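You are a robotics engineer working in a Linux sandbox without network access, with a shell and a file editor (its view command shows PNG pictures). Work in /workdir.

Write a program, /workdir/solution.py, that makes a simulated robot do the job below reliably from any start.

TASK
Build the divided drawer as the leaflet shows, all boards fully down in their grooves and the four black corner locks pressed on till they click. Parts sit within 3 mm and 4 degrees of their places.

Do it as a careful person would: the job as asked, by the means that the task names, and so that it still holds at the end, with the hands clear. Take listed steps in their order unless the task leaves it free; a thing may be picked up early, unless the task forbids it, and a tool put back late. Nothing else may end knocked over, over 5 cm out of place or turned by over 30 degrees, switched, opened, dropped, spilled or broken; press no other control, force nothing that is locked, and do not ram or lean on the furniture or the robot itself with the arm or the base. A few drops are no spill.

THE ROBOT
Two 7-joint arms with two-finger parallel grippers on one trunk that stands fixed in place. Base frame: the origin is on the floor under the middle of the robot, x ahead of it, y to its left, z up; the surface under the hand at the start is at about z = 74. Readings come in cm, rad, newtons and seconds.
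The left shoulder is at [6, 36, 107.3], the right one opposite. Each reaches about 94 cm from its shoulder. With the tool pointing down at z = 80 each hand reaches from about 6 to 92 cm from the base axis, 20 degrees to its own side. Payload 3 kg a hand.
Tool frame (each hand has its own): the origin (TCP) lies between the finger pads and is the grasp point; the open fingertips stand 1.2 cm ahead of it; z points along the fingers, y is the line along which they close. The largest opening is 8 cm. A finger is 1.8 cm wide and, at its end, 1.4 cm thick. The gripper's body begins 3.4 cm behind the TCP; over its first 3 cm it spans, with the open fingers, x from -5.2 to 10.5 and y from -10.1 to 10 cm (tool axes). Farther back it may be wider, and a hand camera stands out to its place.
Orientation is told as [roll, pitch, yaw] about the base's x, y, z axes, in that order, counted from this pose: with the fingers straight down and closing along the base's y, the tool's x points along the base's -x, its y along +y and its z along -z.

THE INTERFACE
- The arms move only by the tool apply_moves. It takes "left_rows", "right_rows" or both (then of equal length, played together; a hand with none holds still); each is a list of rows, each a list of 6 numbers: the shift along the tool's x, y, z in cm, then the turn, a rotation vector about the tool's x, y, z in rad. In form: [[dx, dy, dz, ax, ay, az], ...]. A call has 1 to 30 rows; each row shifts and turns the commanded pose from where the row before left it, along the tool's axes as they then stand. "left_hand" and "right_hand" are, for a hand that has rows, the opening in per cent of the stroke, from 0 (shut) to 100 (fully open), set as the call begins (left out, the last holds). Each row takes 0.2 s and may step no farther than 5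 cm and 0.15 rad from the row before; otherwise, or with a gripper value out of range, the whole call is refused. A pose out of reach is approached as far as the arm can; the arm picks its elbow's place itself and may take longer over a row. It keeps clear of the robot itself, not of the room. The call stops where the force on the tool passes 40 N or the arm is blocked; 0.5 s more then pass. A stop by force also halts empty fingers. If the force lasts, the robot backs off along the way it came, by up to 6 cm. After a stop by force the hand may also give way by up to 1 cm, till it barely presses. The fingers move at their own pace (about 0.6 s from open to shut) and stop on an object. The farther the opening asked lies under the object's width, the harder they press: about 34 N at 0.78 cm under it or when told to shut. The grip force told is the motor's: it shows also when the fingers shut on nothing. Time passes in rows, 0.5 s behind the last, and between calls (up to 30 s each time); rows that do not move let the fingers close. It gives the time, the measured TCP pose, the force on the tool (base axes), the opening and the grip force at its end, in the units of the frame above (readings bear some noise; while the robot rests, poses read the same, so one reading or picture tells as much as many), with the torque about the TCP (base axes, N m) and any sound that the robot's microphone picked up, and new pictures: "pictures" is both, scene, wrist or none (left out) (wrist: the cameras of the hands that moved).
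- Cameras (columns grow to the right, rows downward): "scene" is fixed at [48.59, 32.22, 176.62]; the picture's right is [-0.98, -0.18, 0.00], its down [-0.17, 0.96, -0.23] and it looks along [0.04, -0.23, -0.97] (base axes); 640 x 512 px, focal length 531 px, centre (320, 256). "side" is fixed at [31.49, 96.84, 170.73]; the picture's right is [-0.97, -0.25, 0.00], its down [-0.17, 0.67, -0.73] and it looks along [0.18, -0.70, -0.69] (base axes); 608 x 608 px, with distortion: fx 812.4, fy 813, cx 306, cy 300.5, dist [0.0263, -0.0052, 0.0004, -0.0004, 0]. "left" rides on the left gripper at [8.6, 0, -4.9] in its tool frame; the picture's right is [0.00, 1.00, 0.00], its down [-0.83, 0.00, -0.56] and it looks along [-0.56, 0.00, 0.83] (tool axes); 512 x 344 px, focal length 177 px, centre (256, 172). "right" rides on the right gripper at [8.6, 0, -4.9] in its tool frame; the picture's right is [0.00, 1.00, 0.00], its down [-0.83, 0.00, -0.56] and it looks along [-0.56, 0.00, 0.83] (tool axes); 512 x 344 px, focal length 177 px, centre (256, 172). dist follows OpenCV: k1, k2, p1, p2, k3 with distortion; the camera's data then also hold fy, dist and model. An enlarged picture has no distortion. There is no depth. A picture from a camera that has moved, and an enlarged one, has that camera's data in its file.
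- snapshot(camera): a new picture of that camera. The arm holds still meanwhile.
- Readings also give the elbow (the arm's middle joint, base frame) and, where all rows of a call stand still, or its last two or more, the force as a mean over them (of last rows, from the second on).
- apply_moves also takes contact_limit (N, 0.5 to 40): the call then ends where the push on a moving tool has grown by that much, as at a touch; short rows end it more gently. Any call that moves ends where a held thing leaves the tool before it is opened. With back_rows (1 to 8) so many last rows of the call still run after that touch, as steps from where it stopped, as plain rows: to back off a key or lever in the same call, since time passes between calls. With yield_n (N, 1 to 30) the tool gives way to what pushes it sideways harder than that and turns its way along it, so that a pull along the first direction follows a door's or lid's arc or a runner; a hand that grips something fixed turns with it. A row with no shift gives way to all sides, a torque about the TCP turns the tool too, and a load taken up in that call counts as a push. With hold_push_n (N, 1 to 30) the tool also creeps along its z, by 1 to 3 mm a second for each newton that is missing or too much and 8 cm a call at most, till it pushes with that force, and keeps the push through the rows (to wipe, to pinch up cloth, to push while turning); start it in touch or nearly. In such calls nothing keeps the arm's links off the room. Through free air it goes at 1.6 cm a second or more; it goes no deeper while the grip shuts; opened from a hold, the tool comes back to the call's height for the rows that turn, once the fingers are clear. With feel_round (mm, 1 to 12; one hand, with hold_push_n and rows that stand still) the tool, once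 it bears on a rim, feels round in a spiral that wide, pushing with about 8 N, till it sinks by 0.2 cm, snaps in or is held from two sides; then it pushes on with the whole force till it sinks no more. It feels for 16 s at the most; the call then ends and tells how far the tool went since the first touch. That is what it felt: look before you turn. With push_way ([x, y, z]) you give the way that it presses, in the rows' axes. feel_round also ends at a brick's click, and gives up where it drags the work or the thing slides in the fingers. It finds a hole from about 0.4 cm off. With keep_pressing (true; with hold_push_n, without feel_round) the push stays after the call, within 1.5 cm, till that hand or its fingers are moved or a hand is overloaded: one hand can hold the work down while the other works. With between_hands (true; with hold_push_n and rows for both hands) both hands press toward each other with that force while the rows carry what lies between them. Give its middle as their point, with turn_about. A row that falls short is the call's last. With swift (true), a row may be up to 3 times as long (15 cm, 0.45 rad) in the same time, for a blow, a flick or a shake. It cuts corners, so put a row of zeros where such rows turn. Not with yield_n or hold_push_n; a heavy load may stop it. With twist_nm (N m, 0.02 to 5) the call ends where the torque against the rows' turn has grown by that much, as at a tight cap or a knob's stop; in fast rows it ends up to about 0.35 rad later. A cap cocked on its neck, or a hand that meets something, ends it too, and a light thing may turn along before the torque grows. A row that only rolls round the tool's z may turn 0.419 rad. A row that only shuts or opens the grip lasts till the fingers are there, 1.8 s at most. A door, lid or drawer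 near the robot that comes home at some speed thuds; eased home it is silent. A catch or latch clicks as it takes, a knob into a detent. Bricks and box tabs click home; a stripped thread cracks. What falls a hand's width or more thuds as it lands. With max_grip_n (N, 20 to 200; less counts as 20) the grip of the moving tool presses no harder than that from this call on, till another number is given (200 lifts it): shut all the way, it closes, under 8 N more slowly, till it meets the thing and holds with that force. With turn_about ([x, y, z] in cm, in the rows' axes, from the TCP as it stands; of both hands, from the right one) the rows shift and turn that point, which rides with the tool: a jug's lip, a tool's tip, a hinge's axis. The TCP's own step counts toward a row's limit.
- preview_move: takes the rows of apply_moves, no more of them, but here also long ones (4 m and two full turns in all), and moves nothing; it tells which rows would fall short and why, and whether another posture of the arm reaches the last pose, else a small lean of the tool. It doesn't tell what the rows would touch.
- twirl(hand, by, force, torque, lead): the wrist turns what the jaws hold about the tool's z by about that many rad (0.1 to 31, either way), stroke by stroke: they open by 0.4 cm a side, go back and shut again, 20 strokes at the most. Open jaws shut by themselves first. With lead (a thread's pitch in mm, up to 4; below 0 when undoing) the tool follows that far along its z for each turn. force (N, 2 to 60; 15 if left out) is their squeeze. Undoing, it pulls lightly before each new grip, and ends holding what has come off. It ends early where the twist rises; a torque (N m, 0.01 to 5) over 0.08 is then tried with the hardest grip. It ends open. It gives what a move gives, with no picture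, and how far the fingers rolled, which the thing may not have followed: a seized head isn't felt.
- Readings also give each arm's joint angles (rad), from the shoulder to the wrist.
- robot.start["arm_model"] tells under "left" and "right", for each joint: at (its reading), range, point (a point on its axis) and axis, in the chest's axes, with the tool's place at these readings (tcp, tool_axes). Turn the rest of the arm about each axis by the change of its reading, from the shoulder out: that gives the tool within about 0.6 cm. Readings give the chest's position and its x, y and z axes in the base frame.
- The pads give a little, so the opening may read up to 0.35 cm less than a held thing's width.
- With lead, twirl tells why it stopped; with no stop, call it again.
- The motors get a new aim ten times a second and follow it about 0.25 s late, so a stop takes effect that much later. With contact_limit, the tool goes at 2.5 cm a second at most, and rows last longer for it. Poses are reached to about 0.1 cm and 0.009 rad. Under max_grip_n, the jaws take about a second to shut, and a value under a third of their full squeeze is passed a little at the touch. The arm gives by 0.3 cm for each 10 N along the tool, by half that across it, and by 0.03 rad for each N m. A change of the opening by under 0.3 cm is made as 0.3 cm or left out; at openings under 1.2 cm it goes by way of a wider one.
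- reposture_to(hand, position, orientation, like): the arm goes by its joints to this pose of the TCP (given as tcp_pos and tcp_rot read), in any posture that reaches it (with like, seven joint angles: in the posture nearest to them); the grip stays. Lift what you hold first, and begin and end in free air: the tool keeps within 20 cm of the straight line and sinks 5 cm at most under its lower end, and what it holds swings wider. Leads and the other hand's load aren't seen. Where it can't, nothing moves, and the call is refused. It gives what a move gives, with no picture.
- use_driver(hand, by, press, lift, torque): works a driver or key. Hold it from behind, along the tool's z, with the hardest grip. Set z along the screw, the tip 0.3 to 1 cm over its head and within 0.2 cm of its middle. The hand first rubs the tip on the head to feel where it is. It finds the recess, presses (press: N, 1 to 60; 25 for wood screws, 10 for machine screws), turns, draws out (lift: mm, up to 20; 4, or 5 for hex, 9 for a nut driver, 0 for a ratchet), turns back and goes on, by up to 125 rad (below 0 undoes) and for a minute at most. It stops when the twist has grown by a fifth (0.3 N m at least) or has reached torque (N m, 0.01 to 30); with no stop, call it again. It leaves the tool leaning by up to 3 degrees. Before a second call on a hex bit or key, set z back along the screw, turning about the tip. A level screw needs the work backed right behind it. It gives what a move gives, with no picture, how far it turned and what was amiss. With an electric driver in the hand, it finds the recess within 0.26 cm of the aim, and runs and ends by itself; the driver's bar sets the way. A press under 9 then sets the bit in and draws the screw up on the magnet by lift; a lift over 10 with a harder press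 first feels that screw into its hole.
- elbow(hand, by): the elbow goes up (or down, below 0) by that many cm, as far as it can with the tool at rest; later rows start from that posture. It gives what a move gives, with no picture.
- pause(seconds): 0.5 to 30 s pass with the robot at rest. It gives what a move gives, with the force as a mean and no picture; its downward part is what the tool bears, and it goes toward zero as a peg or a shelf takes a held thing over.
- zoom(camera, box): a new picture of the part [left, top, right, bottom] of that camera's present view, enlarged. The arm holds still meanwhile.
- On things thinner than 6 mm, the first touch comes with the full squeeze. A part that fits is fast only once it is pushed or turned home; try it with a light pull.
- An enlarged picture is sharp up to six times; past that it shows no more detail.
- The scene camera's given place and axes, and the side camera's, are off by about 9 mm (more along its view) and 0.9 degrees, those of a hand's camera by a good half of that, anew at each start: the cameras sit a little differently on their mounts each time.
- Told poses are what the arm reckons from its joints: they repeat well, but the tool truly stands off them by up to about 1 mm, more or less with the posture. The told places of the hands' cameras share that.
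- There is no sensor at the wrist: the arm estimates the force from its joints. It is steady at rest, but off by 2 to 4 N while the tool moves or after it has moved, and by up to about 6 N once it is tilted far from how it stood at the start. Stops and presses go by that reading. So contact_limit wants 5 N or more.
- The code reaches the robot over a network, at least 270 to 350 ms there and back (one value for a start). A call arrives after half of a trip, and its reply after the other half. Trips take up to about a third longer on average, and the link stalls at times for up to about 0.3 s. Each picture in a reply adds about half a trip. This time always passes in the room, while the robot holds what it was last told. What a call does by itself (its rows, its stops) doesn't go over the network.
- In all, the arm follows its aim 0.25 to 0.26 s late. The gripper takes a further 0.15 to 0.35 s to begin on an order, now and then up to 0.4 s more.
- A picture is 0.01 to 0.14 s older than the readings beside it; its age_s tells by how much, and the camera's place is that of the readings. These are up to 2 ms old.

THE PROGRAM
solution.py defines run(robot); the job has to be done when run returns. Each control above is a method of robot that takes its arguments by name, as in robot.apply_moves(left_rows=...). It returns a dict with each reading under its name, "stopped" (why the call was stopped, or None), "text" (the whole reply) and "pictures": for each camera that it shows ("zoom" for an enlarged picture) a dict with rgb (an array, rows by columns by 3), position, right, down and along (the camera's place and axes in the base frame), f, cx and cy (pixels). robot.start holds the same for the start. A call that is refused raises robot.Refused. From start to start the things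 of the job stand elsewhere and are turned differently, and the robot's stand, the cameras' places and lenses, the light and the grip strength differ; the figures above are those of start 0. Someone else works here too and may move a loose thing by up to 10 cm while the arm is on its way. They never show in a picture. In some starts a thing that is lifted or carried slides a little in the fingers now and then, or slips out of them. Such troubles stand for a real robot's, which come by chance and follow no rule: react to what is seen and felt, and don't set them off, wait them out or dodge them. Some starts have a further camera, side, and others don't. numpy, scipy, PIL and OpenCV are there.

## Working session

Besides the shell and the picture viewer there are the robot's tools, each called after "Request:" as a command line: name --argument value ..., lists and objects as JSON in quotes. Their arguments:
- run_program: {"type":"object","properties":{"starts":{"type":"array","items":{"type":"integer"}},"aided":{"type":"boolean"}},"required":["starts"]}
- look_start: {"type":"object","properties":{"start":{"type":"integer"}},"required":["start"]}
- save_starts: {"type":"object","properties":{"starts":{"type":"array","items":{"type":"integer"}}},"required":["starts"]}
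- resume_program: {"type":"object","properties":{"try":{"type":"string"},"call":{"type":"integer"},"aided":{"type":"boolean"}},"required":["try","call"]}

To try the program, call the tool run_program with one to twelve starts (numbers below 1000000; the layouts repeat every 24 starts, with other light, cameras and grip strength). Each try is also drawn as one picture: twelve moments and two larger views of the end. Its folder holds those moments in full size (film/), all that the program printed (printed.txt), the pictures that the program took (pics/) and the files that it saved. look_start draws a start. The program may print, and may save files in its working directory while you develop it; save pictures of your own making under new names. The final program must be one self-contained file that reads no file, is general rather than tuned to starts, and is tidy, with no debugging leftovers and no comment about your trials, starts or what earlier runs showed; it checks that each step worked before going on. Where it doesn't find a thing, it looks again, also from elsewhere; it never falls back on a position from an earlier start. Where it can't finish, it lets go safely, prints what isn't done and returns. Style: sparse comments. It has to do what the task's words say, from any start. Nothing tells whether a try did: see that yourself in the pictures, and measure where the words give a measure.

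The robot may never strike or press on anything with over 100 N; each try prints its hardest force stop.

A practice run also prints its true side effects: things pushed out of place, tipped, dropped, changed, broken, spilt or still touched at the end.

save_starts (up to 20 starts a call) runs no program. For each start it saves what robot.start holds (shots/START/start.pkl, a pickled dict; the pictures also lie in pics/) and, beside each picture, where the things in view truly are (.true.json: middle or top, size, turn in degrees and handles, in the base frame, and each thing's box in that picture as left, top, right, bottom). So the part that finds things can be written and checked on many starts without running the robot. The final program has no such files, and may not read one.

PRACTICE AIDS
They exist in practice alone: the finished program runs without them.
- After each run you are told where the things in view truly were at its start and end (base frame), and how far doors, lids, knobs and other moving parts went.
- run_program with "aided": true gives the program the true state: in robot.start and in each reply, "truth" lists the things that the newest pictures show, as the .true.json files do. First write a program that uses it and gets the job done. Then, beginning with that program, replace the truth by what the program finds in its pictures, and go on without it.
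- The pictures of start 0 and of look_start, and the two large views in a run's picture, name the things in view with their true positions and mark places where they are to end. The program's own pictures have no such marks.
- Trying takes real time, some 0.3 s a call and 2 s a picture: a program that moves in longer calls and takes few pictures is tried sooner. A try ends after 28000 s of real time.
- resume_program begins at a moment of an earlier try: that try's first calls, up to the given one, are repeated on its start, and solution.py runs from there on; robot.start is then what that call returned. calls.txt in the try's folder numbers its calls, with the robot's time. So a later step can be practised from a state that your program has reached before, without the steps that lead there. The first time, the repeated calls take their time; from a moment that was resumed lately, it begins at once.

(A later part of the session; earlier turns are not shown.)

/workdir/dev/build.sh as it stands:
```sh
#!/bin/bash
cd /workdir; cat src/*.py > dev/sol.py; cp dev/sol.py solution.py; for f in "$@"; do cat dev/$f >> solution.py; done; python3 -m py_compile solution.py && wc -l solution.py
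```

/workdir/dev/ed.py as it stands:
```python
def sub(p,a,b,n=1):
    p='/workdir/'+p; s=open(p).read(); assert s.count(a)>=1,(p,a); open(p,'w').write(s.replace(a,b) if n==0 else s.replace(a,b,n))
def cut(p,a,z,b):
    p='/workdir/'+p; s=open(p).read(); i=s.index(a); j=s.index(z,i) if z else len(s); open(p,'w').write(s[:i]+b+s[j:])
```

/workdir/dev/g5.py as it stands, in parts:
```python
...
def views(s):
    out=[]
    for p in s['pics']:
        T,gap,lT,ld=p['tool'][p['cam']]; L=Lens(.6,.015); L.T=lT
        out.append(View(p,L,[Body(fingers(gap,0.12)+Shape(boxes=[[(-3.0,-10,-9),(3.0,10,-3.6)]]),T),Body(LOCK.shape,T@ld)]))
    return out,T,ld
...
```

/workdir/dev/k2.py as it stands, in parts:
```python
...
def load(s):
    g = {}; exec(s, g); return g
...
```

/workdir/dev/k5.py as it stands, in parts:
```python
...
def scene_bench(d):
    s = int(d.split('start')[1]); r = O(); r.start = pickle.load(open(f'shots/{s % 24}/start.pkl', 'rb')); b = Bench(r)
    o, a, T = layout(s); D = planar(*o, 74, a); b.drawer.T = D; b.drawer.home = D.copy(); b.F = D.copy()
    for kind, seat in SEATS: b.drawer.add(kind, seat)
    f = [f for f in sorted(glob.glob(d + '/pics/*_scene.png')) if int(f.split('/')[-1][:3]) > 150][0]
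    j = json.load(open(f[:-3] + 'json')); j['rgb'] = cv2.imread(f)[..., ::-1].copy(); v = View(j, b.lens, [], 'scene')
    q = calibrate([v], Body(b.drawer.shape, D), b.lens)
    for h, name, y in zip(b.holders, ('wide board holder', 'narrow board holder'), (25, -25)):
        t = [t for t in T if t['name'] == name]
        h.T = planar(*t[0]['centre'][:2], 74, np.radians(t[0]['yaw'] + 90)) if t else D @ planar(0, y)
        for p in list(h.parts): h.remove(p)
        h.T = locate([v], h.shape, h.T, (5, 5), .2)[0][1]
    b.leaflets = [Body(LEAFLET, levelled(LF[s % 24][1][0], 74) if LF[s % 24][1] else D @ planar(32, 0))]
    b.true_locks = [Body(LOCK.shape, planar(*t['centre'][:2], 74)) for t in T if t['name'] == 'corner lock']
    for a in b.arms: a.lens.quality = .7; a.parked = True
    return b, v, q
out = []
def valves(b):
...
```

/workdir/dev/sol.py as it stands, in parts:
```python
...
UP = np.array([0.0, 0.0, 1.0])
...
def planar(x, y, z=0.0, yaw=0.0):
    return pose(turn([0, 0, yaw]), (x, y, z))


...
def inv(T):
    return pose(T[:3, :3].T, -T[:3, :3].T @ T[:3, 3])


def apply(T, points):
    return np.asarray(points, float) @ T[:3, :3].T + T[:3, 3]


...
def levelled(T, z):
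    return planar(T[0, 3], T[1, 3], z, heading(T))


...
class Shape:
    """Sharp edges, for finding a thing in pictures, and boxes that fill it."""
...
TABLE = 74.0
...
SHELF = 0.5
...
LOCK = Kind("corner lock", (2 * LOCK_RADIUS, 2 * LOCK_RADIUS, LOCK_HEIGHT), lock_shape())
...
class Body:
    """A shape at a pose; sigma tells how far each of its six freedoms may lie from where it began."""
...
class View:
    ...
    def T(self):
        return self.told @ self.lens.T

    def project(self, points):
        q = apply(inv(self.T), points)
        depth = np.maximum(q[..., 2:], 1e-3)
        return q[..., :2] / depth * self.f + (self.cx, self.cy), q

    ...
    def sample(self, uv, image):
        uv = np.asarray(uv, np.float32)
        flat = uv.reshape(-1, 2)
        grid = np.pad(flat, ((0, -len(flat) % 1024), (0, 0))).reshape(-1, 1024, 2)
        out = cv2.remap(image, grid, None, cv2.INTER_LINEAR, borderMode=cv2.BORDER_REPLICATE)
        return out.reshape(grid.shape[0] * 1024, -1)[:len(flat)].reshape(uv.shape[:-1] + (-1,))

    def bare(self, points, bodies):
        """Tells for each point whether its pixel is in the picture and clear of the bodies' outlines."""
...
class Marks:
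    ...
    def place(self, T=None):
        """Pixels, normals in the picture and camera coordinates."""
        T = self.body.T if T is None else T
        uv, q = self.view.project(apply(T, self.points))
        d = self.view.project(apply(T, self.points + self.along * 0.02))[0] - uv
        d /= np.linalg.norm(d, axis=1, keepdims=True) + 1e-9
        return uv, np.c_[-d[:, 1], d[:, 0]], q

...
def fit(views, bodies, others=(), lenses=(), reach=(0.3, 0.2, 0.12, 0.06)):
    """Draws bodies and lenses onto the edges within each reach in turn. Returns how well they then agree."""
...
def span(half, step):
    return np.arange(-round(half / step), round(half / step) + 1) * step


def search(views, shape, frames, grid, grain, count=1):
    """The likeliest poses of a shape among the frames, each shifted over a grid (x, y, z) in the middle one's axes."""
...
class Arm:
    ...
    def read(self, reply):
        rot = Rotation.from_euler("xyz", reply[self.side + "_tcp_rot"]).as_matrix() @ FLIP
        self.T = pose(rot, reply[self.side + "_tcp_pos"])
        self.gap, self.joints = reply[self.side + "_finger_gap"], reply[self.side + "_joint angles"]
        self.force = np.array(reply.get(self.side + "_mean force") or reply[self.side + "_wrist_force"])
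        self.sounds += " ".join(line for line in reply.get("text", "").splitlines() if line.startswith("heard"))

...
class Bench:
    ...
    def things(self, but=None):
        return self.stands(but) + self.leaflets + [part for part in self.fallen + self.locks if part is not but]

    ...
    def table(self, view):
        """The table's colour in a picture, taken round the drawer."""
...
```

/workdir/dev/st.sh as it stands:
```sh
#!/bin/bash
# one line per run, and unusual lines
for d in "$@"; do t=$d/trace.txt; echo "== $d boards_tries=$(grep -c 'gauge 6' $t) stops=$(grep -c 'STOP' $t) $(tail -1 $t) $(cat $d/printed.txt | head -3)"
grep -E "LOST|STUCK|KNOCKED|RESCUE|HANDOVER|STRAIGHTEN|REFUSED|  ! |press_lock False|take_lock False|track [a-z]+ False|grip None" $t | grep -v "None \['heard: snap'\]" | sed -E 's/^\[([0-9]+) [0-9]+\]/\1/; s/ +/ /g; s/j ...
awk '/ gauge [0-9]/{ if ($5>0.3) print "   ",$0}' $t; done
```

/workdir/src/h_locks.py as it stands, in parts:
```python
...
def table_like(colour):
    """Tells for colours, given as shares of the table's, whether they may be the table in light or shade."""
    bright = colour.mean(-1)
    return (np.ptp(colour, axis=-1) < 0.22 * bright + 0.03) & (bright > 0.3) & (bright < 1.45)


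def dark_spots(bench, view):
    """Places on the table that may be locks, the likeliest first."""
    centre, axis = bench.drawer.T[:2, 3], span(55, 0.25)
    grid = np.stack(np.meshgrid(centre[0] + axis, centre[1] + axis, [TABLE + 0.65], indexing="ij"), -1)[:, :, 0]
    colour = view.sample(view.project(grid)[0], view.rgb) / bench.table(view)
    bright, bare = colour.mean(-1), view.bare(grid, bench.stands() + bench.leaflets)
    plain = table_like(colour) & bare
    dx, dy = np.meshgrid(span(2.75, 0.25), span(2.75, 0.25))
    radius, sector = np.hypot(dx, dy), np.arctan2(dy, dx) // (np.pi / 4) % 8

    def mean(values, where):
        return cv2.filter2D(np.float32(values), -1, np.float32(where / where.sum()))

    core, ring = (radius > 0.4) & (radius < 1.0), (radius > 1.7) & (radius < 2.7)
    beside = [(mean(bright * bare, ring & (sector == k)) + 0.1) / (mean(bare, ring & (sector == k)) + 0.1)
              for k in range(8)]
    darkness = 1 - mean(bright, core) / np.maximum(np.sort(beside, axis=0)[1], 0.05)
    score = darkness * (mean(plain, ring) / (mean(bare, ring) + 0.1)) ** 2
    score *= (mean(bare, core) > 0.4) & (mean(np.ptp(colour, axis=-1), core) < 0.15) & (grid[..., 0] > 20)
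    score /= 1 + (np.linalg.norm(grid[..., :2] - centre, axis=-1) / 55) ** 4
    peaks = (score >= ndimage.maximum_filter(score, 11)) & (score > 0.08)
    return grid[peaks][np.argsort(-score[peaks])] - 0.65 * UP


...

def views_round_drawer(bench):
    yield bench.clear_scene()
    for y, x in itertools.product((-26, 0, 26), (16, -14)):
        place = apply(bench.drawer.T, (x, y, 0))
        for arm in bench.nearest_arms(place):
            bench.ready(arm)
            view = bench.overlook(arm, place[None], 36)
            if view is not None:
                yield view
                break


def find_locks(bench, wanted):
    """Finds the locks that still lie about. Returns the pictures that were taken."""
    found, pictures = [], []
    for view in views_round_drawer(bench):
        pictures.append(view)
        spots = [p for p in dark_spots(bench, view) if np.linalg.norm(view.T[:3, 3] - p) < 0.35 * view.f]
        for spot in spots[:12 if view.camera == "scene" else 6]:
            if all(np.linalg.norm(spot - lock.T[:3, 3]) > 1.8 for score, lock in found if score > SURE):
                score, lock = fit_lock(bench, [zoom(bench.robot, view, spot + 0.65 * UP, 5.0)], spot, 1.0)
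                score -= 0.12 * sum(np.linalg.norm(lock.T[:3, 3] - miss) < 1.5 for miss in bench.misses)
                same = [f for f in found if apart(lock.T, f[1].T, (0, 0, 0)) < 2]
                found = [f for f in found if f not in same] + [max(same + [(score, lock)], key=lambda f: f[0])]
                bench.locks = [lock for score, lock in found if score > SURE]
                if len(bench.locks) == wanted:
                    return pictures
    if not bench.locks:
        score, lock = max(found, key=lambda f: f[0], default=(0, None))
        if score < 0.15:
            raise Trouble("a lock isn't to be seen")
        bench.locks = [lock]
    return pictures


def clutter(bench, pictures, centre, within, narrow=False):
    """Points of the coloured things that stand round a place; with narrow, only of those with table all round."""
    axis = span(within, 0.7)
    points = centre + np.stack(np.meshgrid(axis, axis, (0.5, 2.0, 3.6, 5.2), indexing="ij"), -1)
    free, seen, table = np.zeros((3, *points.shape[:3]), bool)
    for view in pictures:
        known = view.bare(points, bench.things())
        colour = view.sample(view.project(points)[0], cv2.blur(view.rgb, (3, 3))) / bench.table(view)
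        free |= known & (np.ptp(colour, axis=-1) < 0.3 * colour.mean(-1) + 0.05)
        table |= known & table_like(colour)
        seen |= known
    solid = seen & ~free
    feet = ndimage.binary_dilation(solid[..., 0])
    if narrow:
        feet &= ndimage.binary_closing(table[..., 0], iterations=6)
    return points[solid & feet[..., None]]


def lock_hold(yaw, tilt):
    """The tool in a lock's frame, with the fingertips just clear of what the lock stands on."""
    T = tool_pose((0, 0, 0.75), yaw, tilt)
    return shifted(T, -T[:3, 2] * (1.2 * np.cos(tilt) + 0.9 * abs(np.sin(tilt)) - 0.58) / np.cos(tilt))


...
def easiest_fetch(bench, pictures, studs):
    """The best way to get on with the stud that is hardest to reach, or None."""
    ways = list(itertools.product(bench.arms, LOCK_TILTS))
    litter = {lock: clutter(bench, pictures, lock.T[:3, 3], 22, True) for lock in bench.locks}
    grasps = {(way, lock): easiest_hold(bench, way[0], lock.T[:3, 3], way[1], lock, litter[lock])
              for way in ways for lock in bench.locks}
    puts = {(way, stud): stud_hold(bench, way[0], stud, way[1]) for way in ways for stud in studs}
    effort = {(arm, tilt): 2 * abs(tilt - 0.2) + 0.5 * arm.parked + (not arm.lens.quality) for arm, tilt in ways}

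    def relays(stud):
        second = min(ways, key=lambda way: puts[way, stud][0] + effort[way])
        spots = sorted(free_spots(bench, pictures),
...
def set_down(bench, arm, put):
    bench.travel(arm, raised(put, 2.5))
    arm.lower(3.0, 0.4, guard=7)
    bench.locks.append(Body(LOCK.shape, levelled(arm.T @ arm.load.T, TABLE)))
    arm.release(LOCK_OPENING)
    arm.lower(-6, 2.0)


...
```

View /workdir/pics/a.png

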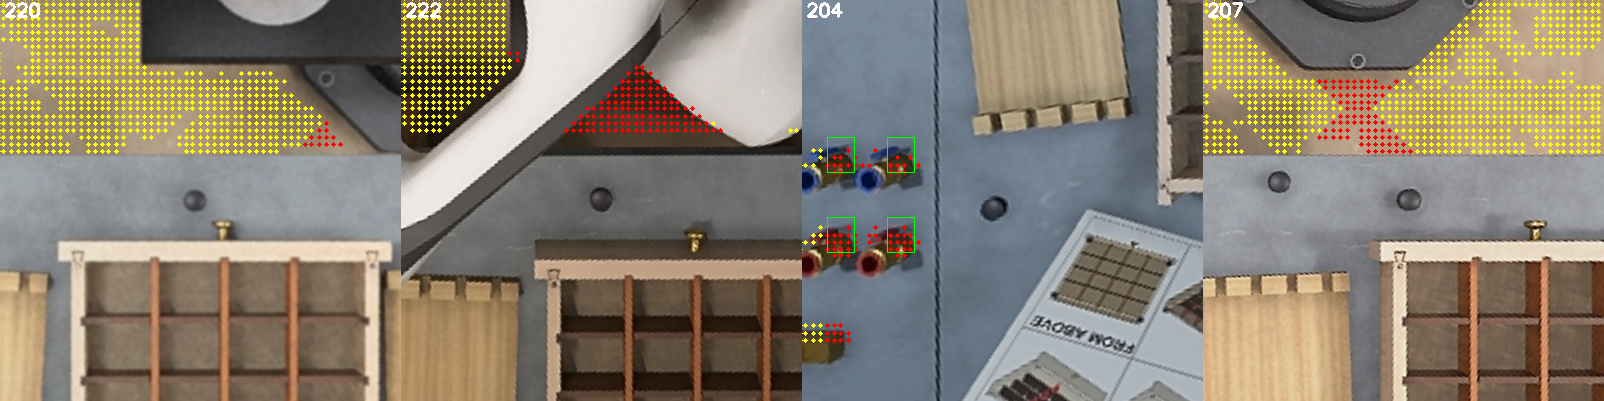

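```bash
cd /workdir && python3 - <<'EOF'
exec(open('dev/ed.py').read())
p='src/h_locks.py'
cut(p,'def clutter(','def lock_hold','''def clutter(bench, pictures, centre, within):
    """Points of the coloured things that stand round a place. The floor past the table's edge counts as such."""
    axis = span(within, 0.7)
    points = centre + np.stack(np.meshgrid(axis, axis, (0.5, 2.0, 3.6, 5.2), indexing="ij"), -1)
    free, seen = np.zeros((2, *points.shape[:3]), bool)
    for view in pictures:
        known = view.bare(points, bench.things())
        colour = view.sample(view.project(points)[0], cv2.blur(view.rgb, (3, 3))) / bench.table(view)
        free |= known & (np.ptp(colour, axis=-1) < 0.3 * colour.mean(-1) + 0.05)
        seen |= known
    solid = seen & ~free
    return points[solid & ndimage.binary_dilation(solid[..., 0])[..., None]]


def neighbours(bench, pictures, lock):
    """The clutter round a lock, less the floor that shows in front of the drawer."""
    litter = clutter(bench, pictures, lock.T[:3, 3], 16)
    return litter[apply(inv(bench.drawer.home), litter)[:, 0] > -18]


''')
sub(p,'clutter(bench, pictures, lock.T[:3, 3], 22, True) for lock','neighbours(bench, pictures, lock) for lock')
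EOF
(python3 dev/k5.py src $(ls -d runs/035_start2* runs/044_start30[0-4]) > /tmp/a.txt 2>&1 &  python3 dev/k5.py src $(ls -d runs/038_start2* runs/044_start30[67]) > /tmp/b.txt 2>&1; wait); cat /tmp/a.txt /tmp/b.txt | sed -E 's/\[([-0-9]+),([-0-9]+)\]/\1,\2/g' | cut -c1-170
```

```text
200 8 0.72 l-18,-14>1 t0.20 c2 | r-20,-28>0 t0.35 c2 | r8,-37>3 t0.72 c6 V2.0 | r12,-30>2 t0.60 c12
201 9 0.77 r-17,-26>3 t0.20 c1 | r-7,-35>1 t0.20 c1 | r7,-36>0 t0.20 c0 | r18,-16>2 t0.00 c2
202 10 0.76 l-16,-19>0 t0.20 c1 | r-20,-30>1 t0.20 c1 | r16,-34>3 t0.20 c1 | r10,-18>2 t0.20 c1
203 11 0.71 l-18,-25>1 t0.45 c2 | r-19,-36>0 t0.72 c3 | r0,-35>2 t0.55 c1 | SLIDE2.0 | l22,-17>3 t0.60 c15
204 12 0.77 r-18,-28>1 t0.35 c2 | l-17,-14>0 t0.20 c2 | l-16,-8>2 t0.20 c1 | r15,-32>3 t0.35 c7 V1.5
205 13 0.77 r14,-34>1 t0.20 c1 V1.2 | l-18,-30>0 t0.20 c1 | l-15,-37>2 t0.20 c1 | r21,-30>3 t0.20 c1
206 14 0.76 r-16,-9>0 t0.20 c1 | r-16,-32>1 t0.35 c1 | l-19,-18>3 t0.20 c1 | l-18,-23>2 t0.20 c1
207 15 0.77 r-14,-35>1 t0.20 c1 | l-19,-25>0 t0.20 c1 | l-17,-12>2 t0.20 c1 | r16,-31>3 t0.20 c1
208 16 0.75 r16,-32>0 t0.20 c1 | r-17,-6>1 t0.20 c1 | l-16,-17>3 t0.20 c1 | r8,-19>2 t0.55 c1
209 17 0.78 l-19,-8>1 t0.35 c3 | l-17,-3>3 t0.20 c1 | r-18,-29>0 t0.35 c2 | r4,-35>2 t0.55 c4
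210 18 0.79 r-16,-30>3 t0.20 c1 | r-20,-19>1 t0.20 c0 | l-18,4>2 t0.00 c3 | r19,-8>0 t-0.20 c6
211 19 0.75 r15,-30>0 t0.20 c1 | r20,-36>1 t0.20 c0 V1.9 | r-5,-35>3 t0.20 c1 | r-18,-31>2 t0.55 c1
300 12 0.77 r-18,-28>1 t0.35 c2 | l-17,-14>0 t0.20 c2 | l-16,-8>2 t0.20 c1 | r15,-32>3 t0.45 c6 V0.9
301 13 0.76 r21,-30>1 t0.20 c1 | l-18,-30>0 t0.20 c1 | l-15,-37>2 t0.20 c1 | r14,-34>3 t0.20 c1
302 14 0.72 r-16,-9>0 t0.20 c1 | r-16,-32>1 t0.35 c1 | l-19,-18>3 t0.20 c1 | l-18,-23>2 t0.20 c1
303 15 0.74 r-14,-35>1 t0.20 c1 | l-19,-25>0 t0.20 c1 | l-17,-12>2 t0.20 c1 | r16,-31>3 t0.20 c2 V0.6
304 16 0.77 r16,-32>0 t0.20 c1 | r-17,-6>1 t0.20 c1 | l-16,-17>3 t0.20 c1 | r8,-19>2 t0.55 c1
212 20 0.75 l-17,-2>0 t0.35 c1 | r-15,-29>1 t0.35 c1 | r-13,-34>3 t0.20 c1 | r18,-34>2 t0.55 c1 V1.7
213 21 0.8 l-19,-24>0 t0.35 c1 | r-15,-36>1 t0.35 c1 | r13,-31>3 t0.20 c1 | r13,-23>2 t0.20 c1
214 22 0.79 l-18,-9>0 t0.45 c2 | r-16,-30>1 t-0.20 c2 | r3,-36>3 t0.20 c1 | r20,-33>2 t0.65 c5 V0.9
215 23 0.71 l-16,-5>0 t0.35 c1 | r-17,-29>1 t0.35 c1 | r2,-36>3 t0.20 c1 | r19,-16>2 t-0.20 c5
216 0 0.76 r19,-32>1 t0.20 c1 | l-17,-25>0 t0.20 c1 | r8,-36>2 t0.20 c1 V1.1 | r17,-17>3 t0.00 c3
217 1 0.76 r-18,-27>1 t0.20 c1 | r11,-35>0 t0.65 c4 | r18,-21>2 t0.20 c1 | r22,-15>3 t0.45 c2
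218 2 0.76 r-18,-24>1 t0.20 c1 | r15,-24>0 t0.35 c2 | r19,-31>2 t0.20 c0 | r21,-26>3 t0.20 c1
219 3 0.76 r21,-25>3 t0.20 c1 | r-19,-21>0 t0.35 c1 | r-11,-37>1 t0.20 c0 | SLIDE-3.3 | r-18,-6>2 t0.35 c22
220 4 0.71 r-16,-32>3 t0.20 c1 | r17,-24>1 t0.20 c0 | r18,-8>2 t0.20 c1 | SLIDE-4.2 | r-17,-2>0 t0.20 c27
221 5 0.76 r17,-22>0 t0.20 c1 | r-18,-32>1 t0.35 c1 | r-17,-2>3 t0.20 c1 | r-15,-11>2 t0.20 c1
222 6 0.78 r-12,-36>3 t0.20 c1 | r-16,-24>1 t0.20 c0 | r16,-34>0 t0.20 c1 V1.6 | SLIDE-3.3 | r-17,-9>2 t0.20 c30
223 7 0.81 r17,-29>0 t0.20 c1 | r-16,-24>1 t0.35 c1 | r-16,-30>3 t0.35 c1 | r-16,-35>2 t0.35 c1
306 18 0.79 r-16,-30>3 t0.20 c1 | r-20,-19>1 t0.20 c0 | l-18,4>2 t0.00 c3 | r19,-8>0 t-0.20 c6
307 19 0.73 r15,-30>0 t0.20 c1 | r-5,-35>1 t0.20 c1 | r-18,-31>3 t0.45 c1 | r20,-36>2 t0.00 c11 V0.7
```

```bash
cd /workdir && python3 - <<'EOF'
exec(open('dev/ed.py').read())
p='src/h_locks.py'
cut(p,'def dark_spots(','def views_round_drawer','''def ground(bench, points):
    """The points, brought to the height of what lies under them: the table or a holder's shelf."""
    points = np.array(points, float)
    points[..., 2] = TABLE
    for holder in bench.holders:
        inside = abs(apply(inv(holder.T), points)[..., :2]) < holder.bare.boxes[0, 1, :2]
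        points[..., 2] += SHELF * inside.all(-1)
    return points


def lock_screens(bench):
    """What may stand before a lock in a picture."""
    return [bench.drawer, *bench.leaflets] + [Body(Shape(boxes=h.shape.boxes[1:]), h.T) for h in bench.holders]


def dark_spots(bench, view):
    """Places on the table or on a holder that may be locks, the likeliest first."""
    centre, axis = bench.drawer.T[:2, 3], span(55, 0.25)
    grid = np.stack(np.meshgrid(centre[0] + axis, centre[1] + axis, [0], indexing="ij"), -1)[:, :, 0]
    grid = ground(bench, grid) + 0.65 * UP
    colour = view.sample(view.project(grid)[0], view.rgb) / bench.table(view)
    bright, bare = colour.mean(-1), view.bare(grid, lock_screens(bench))
    plain = (table_like(colour) | ~view.bare(grid, bench.holders)) & bare
    dx, dy = np.meshgrid(span(2.75, 0.25), span(2.75, 0.25))
    radius, sector = np.hypot(dx, dy), np.arctan2(dy, dx) // (np.pi / 4) % 8

    def mean(values, where):
        return cv2.filter2D(np.float32(values), -1, np.float32(where / where.sum()))

    core, ring = (radius > 0.4) & (radius < 1.0), (radius > 1.7) & (radius < 2.7)
    beside = [(mean(bright * bare, ring & (sector == k)) + 0.1) / (mean(bare, ring & (sector == k)) + 0.1)
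              for k in range(8)]
    darkness = 1 - mean(bright, core) / np.maximum(np.sort(beside, axis=0)[1], 0.05)
    score = darkness * (mean(plain, ring) / (mean(bare, ring) + 0.1)) ** 2
    score *= (mean(bare, core) > 0.4) & (mean(np.ptp(colour, axis=-1), core) < 0.15) & (grid[..., 0] > 20)
    score /= 1 + (np.linalg.norm(grid[..., :2] - centre, axis=-1) / 55) ** 4
    peaks = (score >= ndimage.maximum_filter(score, 11)) & (score > 0.08)
    return grid[peaks][np.argsort(-score[peaks])] - 0.65 * UP


def fit_lock(bench, views, place, within):
    """Fits a lock that stands near a place. Returns how sure that is, and the lock."""
    view, others = views[-1], lock_screens(bench)
    T = search([view], LOCK.shape, [planar(*place)], (span(within, 0.15), span(within, 0.15), [0]), 0.15)[0]
    lock = Body(LOCK.shape, T, [0.5, 0.5, 0.02, 0.002, 0.002, 0.002])
    score = fit(views, [lock], others, reach=(0.3, 0.2, 0.15, 0.1))
    lock.sigma = None
    circle = np.array([(np.cos(a), np.sin(a), 0) for a in np.arange(24) * np.pi / 12])
    inside, outside = (apply(lock.T, circle * radius + 0.65 * UP) for radius in (0.8, 2.2))
    inside, outside = inside[view.bare(inside, others)], outside[view.bare(outside, others)]
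    if min(len(inside), len(outside)) < 6:
        return 0.0, lock
    inside, outside = (np.percentile(view.sample(view.project(points)[0], view.rgb) + 1.0, share, axis=0)
                       for points, share in ((inside, 40), (outside, 70)))
    grey = min(np.ptp(inside / outside), np.ptp(inside / bench.table(view))) < 0.25
    return score * ((inside / outside).mean() < 0.72) * grey, lock


''')
sub(p,'''        pictures.append(view)
''','''        view.blockers.append(Body(bench.drawer.shape, bench.drawer.T))  # the drawer may be slid later
        pictures.append(view)
''')
sub('dev/k5.py',"    for a in b.arms: a.lens.quality = .7; a.parked = True\n","    for a in b.arms: a.lens.quality = .7; a.parked = True\n    v.blockers.append(Body(b.drawer.shape, D))\n")
EOF
grep -n "blockers\[0\]\|blockers" src/*.py | cut -c1-150; cat dev/lockscores.py | head -20; python3 dev/k5.py src runs/038_start219 runs/038_start220 runs/038_start222 runs/035_start203 runs/044_start307 | cut -c1-170
```

```text
src/c_vision.py:25:    def __init__(self, picture, lens, blockers=(), camera=None):
src/c_vision.py:37:        self.lens, self.blockers, self.camera = lens, list(blockers), camera
src/c_vision.py:70:        for body in [*bodies, *self.blockers]:
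src/c_vision.py:114:def snapshot(robot, camera, lens, blockers=()):
src/c_vision.py:115:    return View(robot.snapshot(camera=camera)["pictures"][camera], lens, blockers, camera)
src/c_vision.py:125:    return View(reply["pictures"]["zoom"], view.lens, view.blockers)
src/c_vision.py:163:            keep = keep[~hidden(world[keep], view.T[:3, 3], [body, *others, *view.blockers])]
src/d_arm.py:175:    own, moved = view.blockers[0], copy.copy(view)
src/d_arm.py:176:    moved.told, moved.blockers = inv(own.T) @ view.told, [Body(own.shape, np.eye(4))]
src/e_bench.py:258:        spots = spots[~hidden(spots, view.T[:3, 3], self.things() + view.blockers)]
src/h_locks.py:88:        view.blockers.append(Body(bench.drawer.shape, bench.drawer.T))  # the drawer may be slid later
import glob, re, sys, numpy as np
rows = []
for t in sorted(glob.glob('runs/03[0-9]_*/trace.txt')):
    L = open(t).read().splitlines(); q = {}; side = None; last = None
    for l in L:
        m = re.search(r'ready (\w+) \d+ ([\d.]+)', l)
        if m: q[m[1]] = float(m[2])
        m = re.search(r'PLAN lock (\w+) \(', l)
        if m: side, last = m[1], None
        m = re.search(r'fit_lock \[.*\] (-?[\d.]+) ', l)
        if m: last = float(m[1])
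        m = re.search(r'take_lock (\w+)', l)
        if m and last is not None: rows.append((round(last / q[side], 2), last, m[1], t.split('/')[1]))
rows.sort(); print(len(rows), np.percentile([r[0] for r in rows], [5, 10, 25, 50, 75, 95])); print(*rows[:16], sep='\n')
219 3 0.76 r[21,-25]>3 t0.20 c1 | r[-19,-21]>0 t0.35 c1 | r[-11,-37]>1 t0.20 c0 | SLIDE-3.3 | r[-18,-6]>2 t0.35 c3
220 4 0.71 r[-16,-32]>3 t0.20 c1 | r[17,-24]>1 t0.20 c0 | r[18,-8]>2 t0.20 c1 | SLIDE-4.2 | r[-17,-2]>0 t0.20 c3
222 6 0.78 r[-12,-36]>3 t0.20 c1 | r[-16,-24]>1 t0.20 c0 | r[16,-34]>0 t0.20 c1 V1.6 | SLIDE-4.2 | r[-17,-9]>2 t0.35 c2
203 11 0.71 l[-18,-25]>1 t0.45 c2 | r[-19,-36]>0 t0.72 c3 | r[0,-35]>2 t0.55 c1 | SLIDE2.0 | l[22,-17]>3 t0.60 c15
307 19 0.73 r[15,-30]>0 t0.20 c1 | r[-5,-35]>1 t0.20 c1 | r[-18,-31]>3 t0.45 c1 | r[20,-36]>2 t0.00 c11 V0.7
```

```bash
cd /workdir && python3 - <<'EOF'
exec(open('dev/ed.py').read())
sub('src/h_locks.py','''    bench.locks.append(Body(LOCK.shape, levelled(arm.T @ arm.load.T, TABLE)))
''','''    bench.locks.append(Body(LOCK.shape, planar(*ground(bench, (arm.T @ arm.load.T)[:3, 3]))))
''')
EOF
cat > dev/k9.py <<'EOF'
import sys; args = sys.argv[2:]; sys.argv = ['x', sys.argv[1]]; __name__ = 'lib'
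exec(open('dev/k5.py').read())
for d in args:
    try: b, v, q = scene_bench(d)
    except IndexError: continue
    S = dark_spots(b, v); ranks = []
    for l in b.true_locks:
        dist = np.linalg.norm(S[:, :2] - l.T[:2, 3], axis=1); ranks.append(int(dist.argmin()) if dist.min() < 1.3 else -1)
    print(d[-3:], len(S), ','.join(map(str, sorted(ranks))), end=' | ', flush=True)
EOF
R=$(ls -d runs/035_* runs/038_* runs/039_* runs/044_*); (python3 dev/k9.py src $R > /tmp/a.txt 2>&1 &  python3 dev/k9.py dev/src_044 $R > /tmp/b.txt 2>&1; wait); cat /tmp/a.txt | sed 's/0,1,2,3/ok/g'; echo; echo; cat /tmp/b.txt | sed 's/0,1,2,3/ok/g'
```

```text
200 22 0,1,2,4 | 201 26 ok | 202 22 0,1,2,13 | 203 21 0,1,2,5 | 204 20 -1,0,1,2 | 205 27 ok | 206 27 ok | 207 28 ok | 208 16 ok | 209 31 ok | 210 37 0,1,2,22 | 211 20 ok | 212 34 ok | 213 33 0,1,2,4 | 214 35 ok | 215 21 ok | 216 24 0,1,2,4 | 217 33 ok | 218 25 ok | 219 22 0,1,2,5 | 220 16 ok | 221 34 0,1,2,4 | 222 36 -1,0,1,34 | 223 35 ok | 224 22 ok | 225 26 0,1,2,4 | 226 29 0,1,2,5 | 227 31 0,1,2,4 | 228 25 -1,-1,-1,-1 | 229 31 0,1,2,5 | 230 40 ok | 231 39 ok | 232 39 ok | 233 30 ok | 234 35 ok | 235 21 ok | 300 24 -1,0,1,2 | 301 26 ok | 302 24 ok | 303 46 0,2,3,4 | 304 28 ok | 305 25 ok | 306 31 ok | 307 29 0,1,2,4 | 

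200 23 0,1,2,4 | 201 27 ok | 202 23 0,1,2,14 | 203 21 0,1,2,5 | 204 19 -1,0,1,2 | 205 25 ok | 206 28 ok | 207 28 ok | 208 18 ok | 209 28 ok | 210 36 0,1,2,23 | 211 20 ok | 212 33 ok | 213 29 ok | 214 32 ok | 215 23 ok | 216 26 0,1,2,4 | 217 30 ok | 218 25 ok | 219 25 0,1,2,5 | 220 17 ok | 221 31 ok | 222 35 -1,0,1,34 | 223 29 ok | 224 23 ok | 225 28 0,1,2,4 | 226 29 0,1,2,5 | 227 32 0,1,2,4 | 228 25 -1,-1,-1,-1 | 229 27 0,1,2,4 | 230 37 ok | 231 35 ok | 232 35 ok | 233 25 ok | 234 31 ok | 235 19 ok | 300 24 -1,0,1,2 | 301 28 ok | 302 25 ok | 303 40 1,2,3,4 | 304 27 ok | 305 27 ok | 306 31 ok | 307 29 0,1,2,4 | 
```

```bash
cd /workdir && python3 -c "
import cv2,glob,numpy as np
fs=sorted(glob.glob('runs/045_*/fell*.png')); print(len(fs),[f[14:17]+f[-5] for f in fs])
t=[]
for f in fs:
    im=cv2.imread(f); h,w=im.shape[:2]; c=im[h//2-110:h//2+110,w//2-110:w//2+110].copy(); c=(255*(c/255.)**.6).astype('uint8'); cv2.putText(c,f[14:17]+'_'+f[-5],(3,14),0,.5,(0,255,255),1); t.append(c)
while len(t)%6: t.append(np.zeros_like(t[0]))
cv2.imwrite('pics/a.png',np.vstack([np.hstack(t[i:i+6]) for i in range(0,len(t),6)]))"
```

```text
17 ['1500', '1501', '1502', '1503', '1504', '1505', '1506', '1507', '1508', '1510', '1511', '1512', '1513', '1514', '1515', '1516', '1520']
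```

View /workdir/pics/a.png

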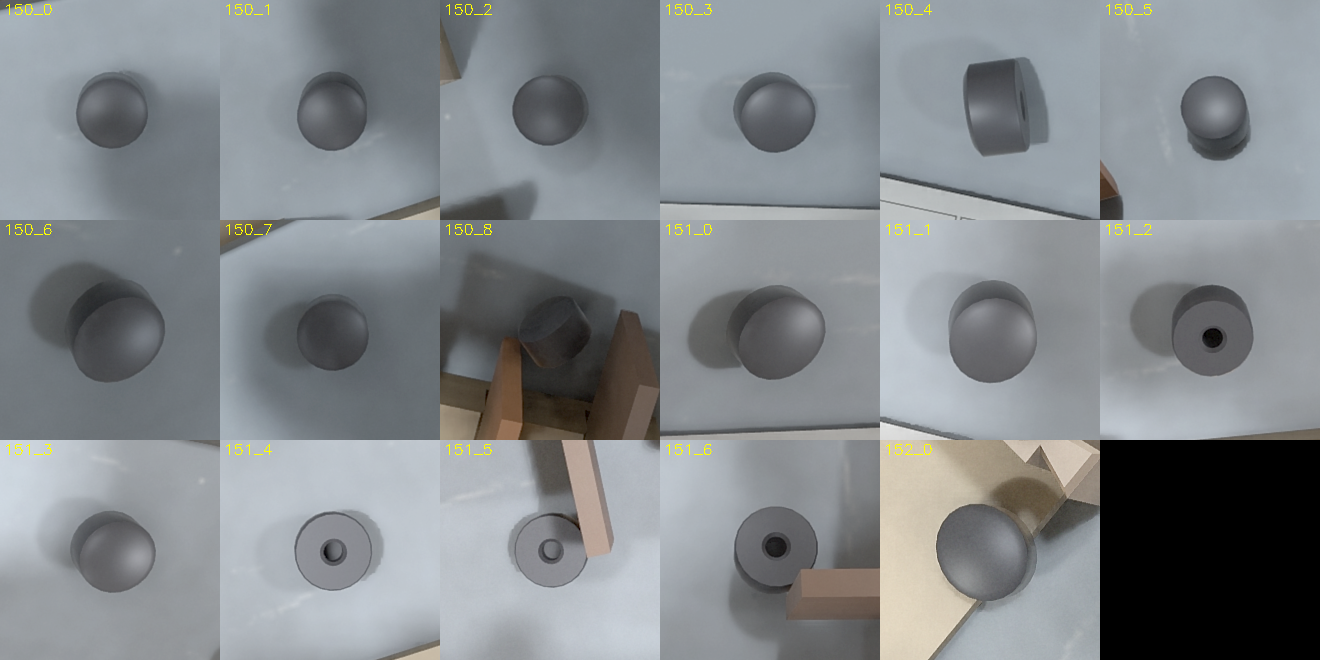

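```bash
cd /workdir && dev/build.sh hook.py
```

```text
2559 solution.py
```

Request:
run_program --starts '[305,300]' --aided true

```text
start 305: the program ran to its end; ended at 738 s after 325 calls; force stops 0; side effects: none; picture: runs/046_start305/film.png
truly, at the start (base frame, cm): drawer front middle [44.8, 31.0, 77.6], turned -137.0 degrees; drawer back middle [48.7, 26.9, 77.2], turned -137.0 degrees; long divider middle [51.2, 24.2, 76.8], turned 43.0 degrees; long divider middle [53.5, 21.7, 76.8], turned 43.0 degrees; long divider middle [75.1, -9.8, 76.8], turned 46.0 degrees; short divider middle [77.6, -12.2, 76.8], turned 46.0 degrees; short divider middle [80.2, -14.6, 76.8], turned 46.0 degrees; short divider middle [82.7, -17.0, 76.8], turned 46.0 degrees; corner lock middle [55.5, -14.7, 74.6], turned -52.0 degrees; corner lock middle [52.7, -9.9, 74.6], turned -150.0 degrees; corner lock middle [90.3, -17.5, 74.6], turned -26.0 degrees; corner lock middle [70.5, -28.8, 74.6], turned 123.0 degrees; wide board holder middle [49.5, 26.0, 74.9], turned -47.0 degrees; drawer base middle [63.4, 4.9, 77.4], turned -45.0 degrees
truly, at the end (base frame, cm): drawer front middle [53.7, -4.8, 77.1], turned -45.0 degrees; drawer back middle [71.3, 12.8, 77.5], turned -45.0 degrees; long divider middle [63.0, 4.5, 77.1], turned -45.0 degrees; long divider middle [59.0, 0.5, 77.1], turned -45.0 degrees; long divider middle [67.0, 8.4, 77.1], turned -45.0 degrees; short divider middle [67.7, -0.2, 77.1], turned 45.0 degrees; short divider middle [63.0, 4.5, 77.1], turned 45.0 degrees; short divider middle [58.4, 9.2, 77.1], turned 45.0 degrees; corner lock middle [81.2, 2.8, 80.9], turned -154.0 degrees; corner lock middle [65.0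, -13.0, 80.9], turned -167.0 degrees; corner lock middle [45.6, 6.6, 80.9], turned -92.0 degrees; corner lock middle [61.5, 22.7, 80.9], turned -38.0 degrees; jack crank middle [23.9, 66.4, 72.5], turned to -0.0 degrees (shut 0.0, open 5400.0); jack table middle [33.9, 76.4, 75.0], slid to -0.0 (shut 0.0, open 30.0)
truly, parts that move: jack crank turns from 0 (shut) to 5400 (open) degrees: -0 at the start, -0 to -0 on the way, -0 at the end; jack table slides from 0 (shut) to 300 (open) mm: -0 at the start, -0 to -0 on the way, -0 at the end

start 300: the program ran to its end; ended at 744 s after 209 calls; force stops 3, the hardest at 40 N; side effects: none; picture: runs/046_start300/film.png
truly, at the start (base frame, cm): drawer front middle [73.2, 35.9, 77.6], turned 178.0 degrees; drawer back middle [73.0, 30.2, 77.2], turned 178.0 degrees; long divider middle [72.9, 26.5, 76.8], turned -2.0 degrees; long divider middle [72.8, 23.1, 76.8], turned -2.0 degrees; long divider middle [69.3, -18.5, 76.8], turned 6.0 degrees; short divider middle [69.7, -22.0, 76.8], turned 6.0 degrees; short divider middle [70.1, -25.5, 76.8], turned 6.0 degrees; short divider middle [70.5, -29.0, 76.8], turned 6.0 degrees; corner lock middle [56.7, -4.2, 74.6], turned -129.0 degrees; corner lock middle [54.2, -24.6, 74.6], turned -76.0 degrees; corner lock middle [55.1, -10.5, 74.6], turned -130.0 degrees; corner lock middle [87.6, -28.9, 74.6], turned 125.0 degrees; wide board holder middle [73.0, 29.0, 74.9], turned -92.0 degrees; narrow board holder middle [69.9, -23.8, 74.9], turned -84.0 degrees; drawer base middle [73.3, 3.6, 77.4], turned -90.0 degrees; blue valve middle [83.0, -38.5, 76.7], turned -90.0 degrees
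truly, at the end (base frame, cm): drawer front middle [55.5, 3.6, 77.1], turned -90.0 degrees; drawer back middle [86.3, 12.8, 74.6], turned -91.0 degrees; long divider middle [72.4, 28.5, 76.8], turned 7.0 degrees; long divider middle [72.8, 25.2, 76.8], turned 8.0 degrees; long divider middle [69.3, -18.5, 76.8], turned 6.0 degrees; short divider middle [69.7, -22.0, 76.8], turned 6.0 degrees; short divider middle [70.1, -25.5, 76.8], turned 6.0 degrees; short divider middle [70.5, -29.0, 76.8], turned 6.0 degrees; corner lock middle [54.5, -4.2, 74.6], turned -127.0 degrees; corner lock middle [54.2, -24.6, 74.6], turned -76.0 degrees; corner lock middle [54.5, -10.5, 74.6], turned -128.0 degrees; corner lock middle [87.6, -28.9, 74.6], turned 125.0 degrees
The back slipped out of the left hand.
Not done: the back doesn't get fully down. Parts not fitted: {'back': 1, 'long divider': 3, 'short divider': 3, 'corner lock': 4}
```

```bash
cd /workdir && dev/st.sh runs/046_start305; grep -vE "pic [0-9]|align|joints" runs/046_start300/trace.txt | sed -E 's/^\[([0-9]+) [0-9]+\]/\1/; s/ +/ /g' | awk '$1>40' | cut -c1-190 | head -120
```

```text
== runs/046_start305 boards_tries=1 stops=11 [325 133] END 
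277 take_lock False 3.82
42 guarded -2.98 went [ 0.06 0. -2.92] z 78.91 F [ 0.48 -1.33 1.16] gap 3.11 
43 guarded 0 went [-0.01 0. 0. ] z 78.91 F [ 0.42 -1.19 1.22] gap 1.81 
43 grip [-6.176 0. 2.93 ] gap 1.81
44 guarded 0.0 went [-3.99 -0.02 -0.01] z 78.9 F [4.57 0.36 1.14] gap 1.81 
47 track drawer True [ 0.183 0.056 0.038 0.001 -0.004 0.005] 0.97
47 slid 4.0 [-3.926 0.084 0.1 -0.001 -0.006 0.005]
47 PLAN back left holder slot [0. 1.15] hold [3.3 0. 3.9] tilt 0.2 camx -1 slack 5.4 1.8 cost 4.8
49 track holder True [ 0.008 0.009 0.03 -0.003 0. -0.001] 1.08
51 guarded -2.95 went [-0.01 0.01 -2.92] z 78.57 F [0.72 0.61 1.93] gap 1.89 
52 guarded 0 went [ 0.01 -0.01 0.01] z 78.58 F [ 1. -0.44 1.22] gap 1.18 
52 grip [2.465 0. 4.524] gap 1.18
56 gauge 2 0.1 [-0.068 0.024 -0.002 0.001 -0.001 0.004] 0.8
57 ! apply_moves stopped in row 17 (left hand): the held thing left the tool; the commanded pose is now the measured one ['heard: thud'] {'left_wrist_force': [-0.5, 0.4, 1.6]}
57 LOST back (80.48,3.70,81.62,90.95) travel g
67 fallen_pose 4 score 73.5 [85.1 5. 75.2] yaw 81 tilt 94 pitch -1 last [80.5 3.7 81.6]
67 truth drawer back [84.9, 5.0, 75.1] yaw -99.0 tilt 96 ERR 0.2
67 RESCUE NONE
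67 RESCUE NONE
67 RESCUE drag left (85.89,7.90,77.23,170.84) press [ 0.6 3.5 -0.1] 5.2
68 guarded -11.8 went [ 14.55 8.93 -11.74] z 80.29 F [-1.56 -1.04 0.27] gap 0.0 
69 guarded -3.56 went [ 0.06 -0.05 -3.12] z 77.17 F [-5.58 -0.35 6.35] gap 0.0 STOP
71 guarded -0.07 went [ 0.61 3.47 -0.08] z 77.09 F [-0.17 0.09 3.62] gap 0.0 
71 LOST back (83.06,8.84,75.43,80.84) build fetch_fallen
80 fallen_pose 4 score 63.5 [85.8 8.4 75.1] yaw 87 tilt 96 pitch -1 last [83.1 8.8 75.4]
80 truth drawer back [85.7, 8.4, 75.0] yaw -94.0 tilt 97 ERR 0.19
80 RESCUE NONE
80 RESCUE NONE
80 RESCUE drag left (86.19,8.38,77.20,-3.44) press [ 0.2 3.5 -0. ] 6.1
81 guarded -11.77 went [ 13.41 3.79 -11.7 ] z 80.27 F [-0.22 -1.39 -0.51] gap 0.0 
82 guarded -3.57 went [ 0.1 0.01 -3.22] z 77.05 F [-1.6 0.7 2.1] gap 0.0 STOP
84 guarded -0.03 went [ 0.24 3.5 -0.01] z 76.97 F [-2.89 1.06 1.66] gap 0.0 
84 LOST back (83.53,12.01,75.41,86.56) build fetch_fallen
93 fallen_pose 4 score 73.8 [86. 8.4 74.7] yaw 87 tilt 89 pitch 0 last [83.5 12. 75.4]
93 truth drawer back [85.8, 8.3, 74.6] yaw -93.0 tilt 90 ERR 0.23
93 RESCUE NONE
93 RESCUE NONE
93 RESCUE drag left (86.37,9.35,76.80,177.34) press [ 1.5 -0.1 0. ] 8.0
94 guarded -12.2 went [ 12.93 3.44 -12.2 ] z 79.8 F [-1.83 0.32 1.32] gap 0.0 
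95 guarded -3.5 went [ 0.09 0.02 -3.09] z 76.71 F [-4.4 -0.84 5.51] gap 0.0 STOP
97 guarded 0.0 went [ 1.48 -0.11 0.01] z 76.72 F [-3.91 0.24 2.65] gap 0.0 
97 LOST back (84.83,8.43,74.72,87.34) build fetch_fallen
107 fallen_pose 4 score 71.3 [86.3 8.3 74.8] yaw 87 tilt 89 pitch 0 last [84.8 8.4 74.7]
107 truth drawer back [86.2, 8.3, 74.6] yaw -94.0 tilt 90 ERR 0.2
107 RESCUE NONE
107 RESCUE NONE
107 RESCUE drag left (86.52,5.30,76.82,-3.31) press [ 0.2 3.5 -0. ] 8.5
109 guarded -12.17 went [ 11.44 -2.07 -12.21] z 79.78 F [-3.07 0.18 0.31] gap 0.0 
110 ! apply_moves stopped in row 10 (left hand): the force on the tool passed its limit at 40 N (the readings are from after the stop); the commanded pose is now the measured one [] {'left_w
110 guarded -3.46 went [-0.07 -0.05 -3.06] z 76.72 F [-3.1 0.2 1.8] gap 0.0 STOP
112 guarded -0.01 went [0.19 3.48 0. ] z 76.72 F [-1.76 -2.18 4.72] gap 0.0 
112 LOST back (83.74,11.95,74.73,86.69) build fetch_fallen
121 fallen_pose 4 score 80.5 [86.5 9.1 74.8] yaw 87 tilt 89 pitch 0 last [83.7 12. 74.7]
121 truth drawer back [86.3, 9.1, 74.6] yaw -93.0 tilt 90 ERR 0.27
121 RESCUE NONE
121 RESCUE NONE
121 RESCUE drag left (86.14,10.13,76.81,-3.25) press [ 1.5 -0.1 0. ] 8.4
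122 guarded -12.25 went [ 11.8 1.83 -12.25] z 79.81 F [-1.05 -0.62 0.58] gap 0.0 
123 guarded -3.5 went [ 0.09 0.02 -3.1 ] z 76.71 F [-3. -0.1 1.1] gap 0.0 STOP
125 guarded 0.0 went [ 1.51 -0.14 -0.01] z 76.7 F [-2.72 0.75 3.75] gap 0.0 
125 LOST back (85.40,9.25,74.72,86.75) build fetch_fallen
135 fallen_pose 4 score 69.6 [86.8 9. 74.7] yaw 86 tilt 89 pitch 0 last [85.4 9.2 74.7]
135 truth drawer back [86.7, 9.0, 74.6] yaw -94.0 tilt 90 ERR 0.19
135 RESCUE NONE
135 RESCUE NONE
135 RESCUE drag left (86.19,6.08,76.81,176.47) press [ 0.2 3.5 -0. ] 11.0
136 guarded -12.21 went [ 10.58 -2.34 -12.18] z 79.84 F [-1.34 0.2 1.16] gap 0.0 
137 guarded -3.53 went [-0.01 -0.05 -3.11] z 76.73 F [-4.04 0.11 7.99] gap 0.0 STOP
139 guarded -0.01 went [0.25 3.44 0.01] z 76.74 F [-2.78 -1.26 6.01] gap 0.0 
139 LOST back (84.39,12.62,74.71,86.47) build fetch_fallen
148 fallen_pose 4 score 82.5 [87. 10.3 74.7] yaw 87 tilt 89 pitch 0 last [84.4 12.6 74.7]
148 truth drawer back [86.8, 10.3, 74.6] yaw -94.0 tilt 90 ERR 0.24
148 RESCUE NONE
148 RESCUE NONE
148 RESCUE drag left (86.61,11.37,76.79,176.71) press [ 1.5 -0.1 0. ] 7.6
149 guarded -12.28 went [ 11.84 2.16 -12.22] z 79.85 F [-1.19 -0.19 0. ] gap 0.0 
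150 guarded -3.56 went [ 0.01 0.03 -3.1 ] z 76.75 F [-1.5 1.3 2.9] gap 0.0 STOP
152 guarded 0.0 went [ 1.5 -0.11 -0.03] z 76.72 F [-2.62 -0.01 3.28] gap 0.0 
152 LOST back (85.90,10.40,74.71,86.71) build fetch_fallen
162 fallen_pose 4 score 73.0 [87.3 10.3 74.8] yaw 86 tilt 87 pitch 0 last [85.9 10.4 74.7]
162 truth drawer back [87.1, 10.3, 74.6] yaw -94.0 tilt 90 ERR 0.26
162 RESCUE NONE
162 RESCUE NONE
162 RESCUE drag left (87.73,11.29,76.81,-3.59) press [-1.5 0.1 0. ] 9.9
164 guarded -12.28 went [ 11.58 1.73 -12.22] z 79.87 F [-1.67 -0.51 -0.59] gap 0.0 
165 guarded -3.56 went [ 0.05 0.02 -3.16] z 76.71 F [-0.5 0.9 0.9] gap 0.0 STOP
167 guarded 0.0 went [-1.57 0.12 0. ] z 76.71 F [-1.01 0.23 3.47] gap 0.0 
167 LOST back (83.05,10.61,74.62,86.41) build fetch_fallen
176 fallen_pose 4 score 77.9 [86.9 10.3 74.7] yaw 87 tilt 90 pitch 0 last [83.1 10.6 74.6]
176 truth drawer back [86.8, 10.3, 74.6] yaw -93.0 tilt 90 ERR 0.17
176 RESCUE NONE
176 RESCUE NONE
176 RESCUE drag left (86.61,13.36,76.76,-2.57) press [-0.2 -3.5 0. ] 8.0
177 guarded -12.33 went [ 13.72 8.68 -12.3 ] z 79.79 F [0.3 0.32 1.15] gap 0.0 
178 ! apply_moves stopped in row 10 (left hand): the force on the tool passed its limit at 40 N (the readings are from after the stop); the commanded pose is now the measured one [] {'left_w
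178 guarded -3.53 went [-0.06 -0.02 -3.07] z 76.72 F [-1.5 0.2 2.1] gap 0.0 STOP
180 guarded 0.01 went [-0.16 -3.53 0. ] z 76.71 F [-0.38 0.61 4.9 ] gap 0.0 
180 LOST back (84.11,6.82,74.69,87.43) build fetch_fallen
190 fallen_pose 4 score 74.7 [86.9 9.4 74.7] yaw 88 tilt 89 pitch 0 last [84.1 6.8 74.7]
190 truth drawer back [86.8, 9.4, 74.6] yaw -93.0 tilt 90 ERR 0.21
190 RESCUE NONE
190 RESCUE NONE
190 RESCUE drag left (88.14,10.40,76.80,177.51) press [-1.5 0.1 0. ] 11.3
191 guarded -12.26 went [ 13.77 4.64 -12.21] z 79.85 F [-0.13 1.04 0.95] gap 0.0 
192 ! apply_moves stopped in row 10 (left hand): the force on the tool passed its limit at 40 N (the readings are from after the stop); the commanded pose is now the measured one [] {'left_w
192 guarded -3.55 went [ 0.02 -0.07 -3.11] z 76.74 F [-1.3 -0.9 2. ] gap 0.0 STOP
194 guarded 0.0 went [-1.6 0.12 0. ] z 76.74 F [-1.34 1.1 4.41] gap 0.0 
194 LOST back (82.66,9.61,74.72,87.51) build fetch_fallen
203 fallen_pose 4 score 73.3 [86.4 9.5 74.7] yaw 89 tilt 89 pitch 0 last [82.7 9.6 74.7]
203 truth drawer back [86.3, 9.4, 74.6] yaw -92.0 tilt 90 ERR 0.19
203 RESCUE NONE
203 RESCUE NONE
203 RESCUE drag left (87.60,9.44,76.76,-1.38) press [ 0.1 3.5 -0. ] 11.2
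204 guarded -12.31 went [ 14.39 3.54 -12.38] z 79.69 F [-2.1 -0.47 1.11] gap 0.0 
205 guarded -3.43 went [-0.03 0.05 -3.01] z 76.68 F [-1.7 -0.8 1.2] gap 0.0 STOP
207 guarded -0.01 went [0.06 3.43 0.02] z 76.7 F [-0.85 -3.62 4.91] gap 0.0 
207 LOST back (83.79,12.97,74.67,88.62) build fetch_fallen
209 END
```

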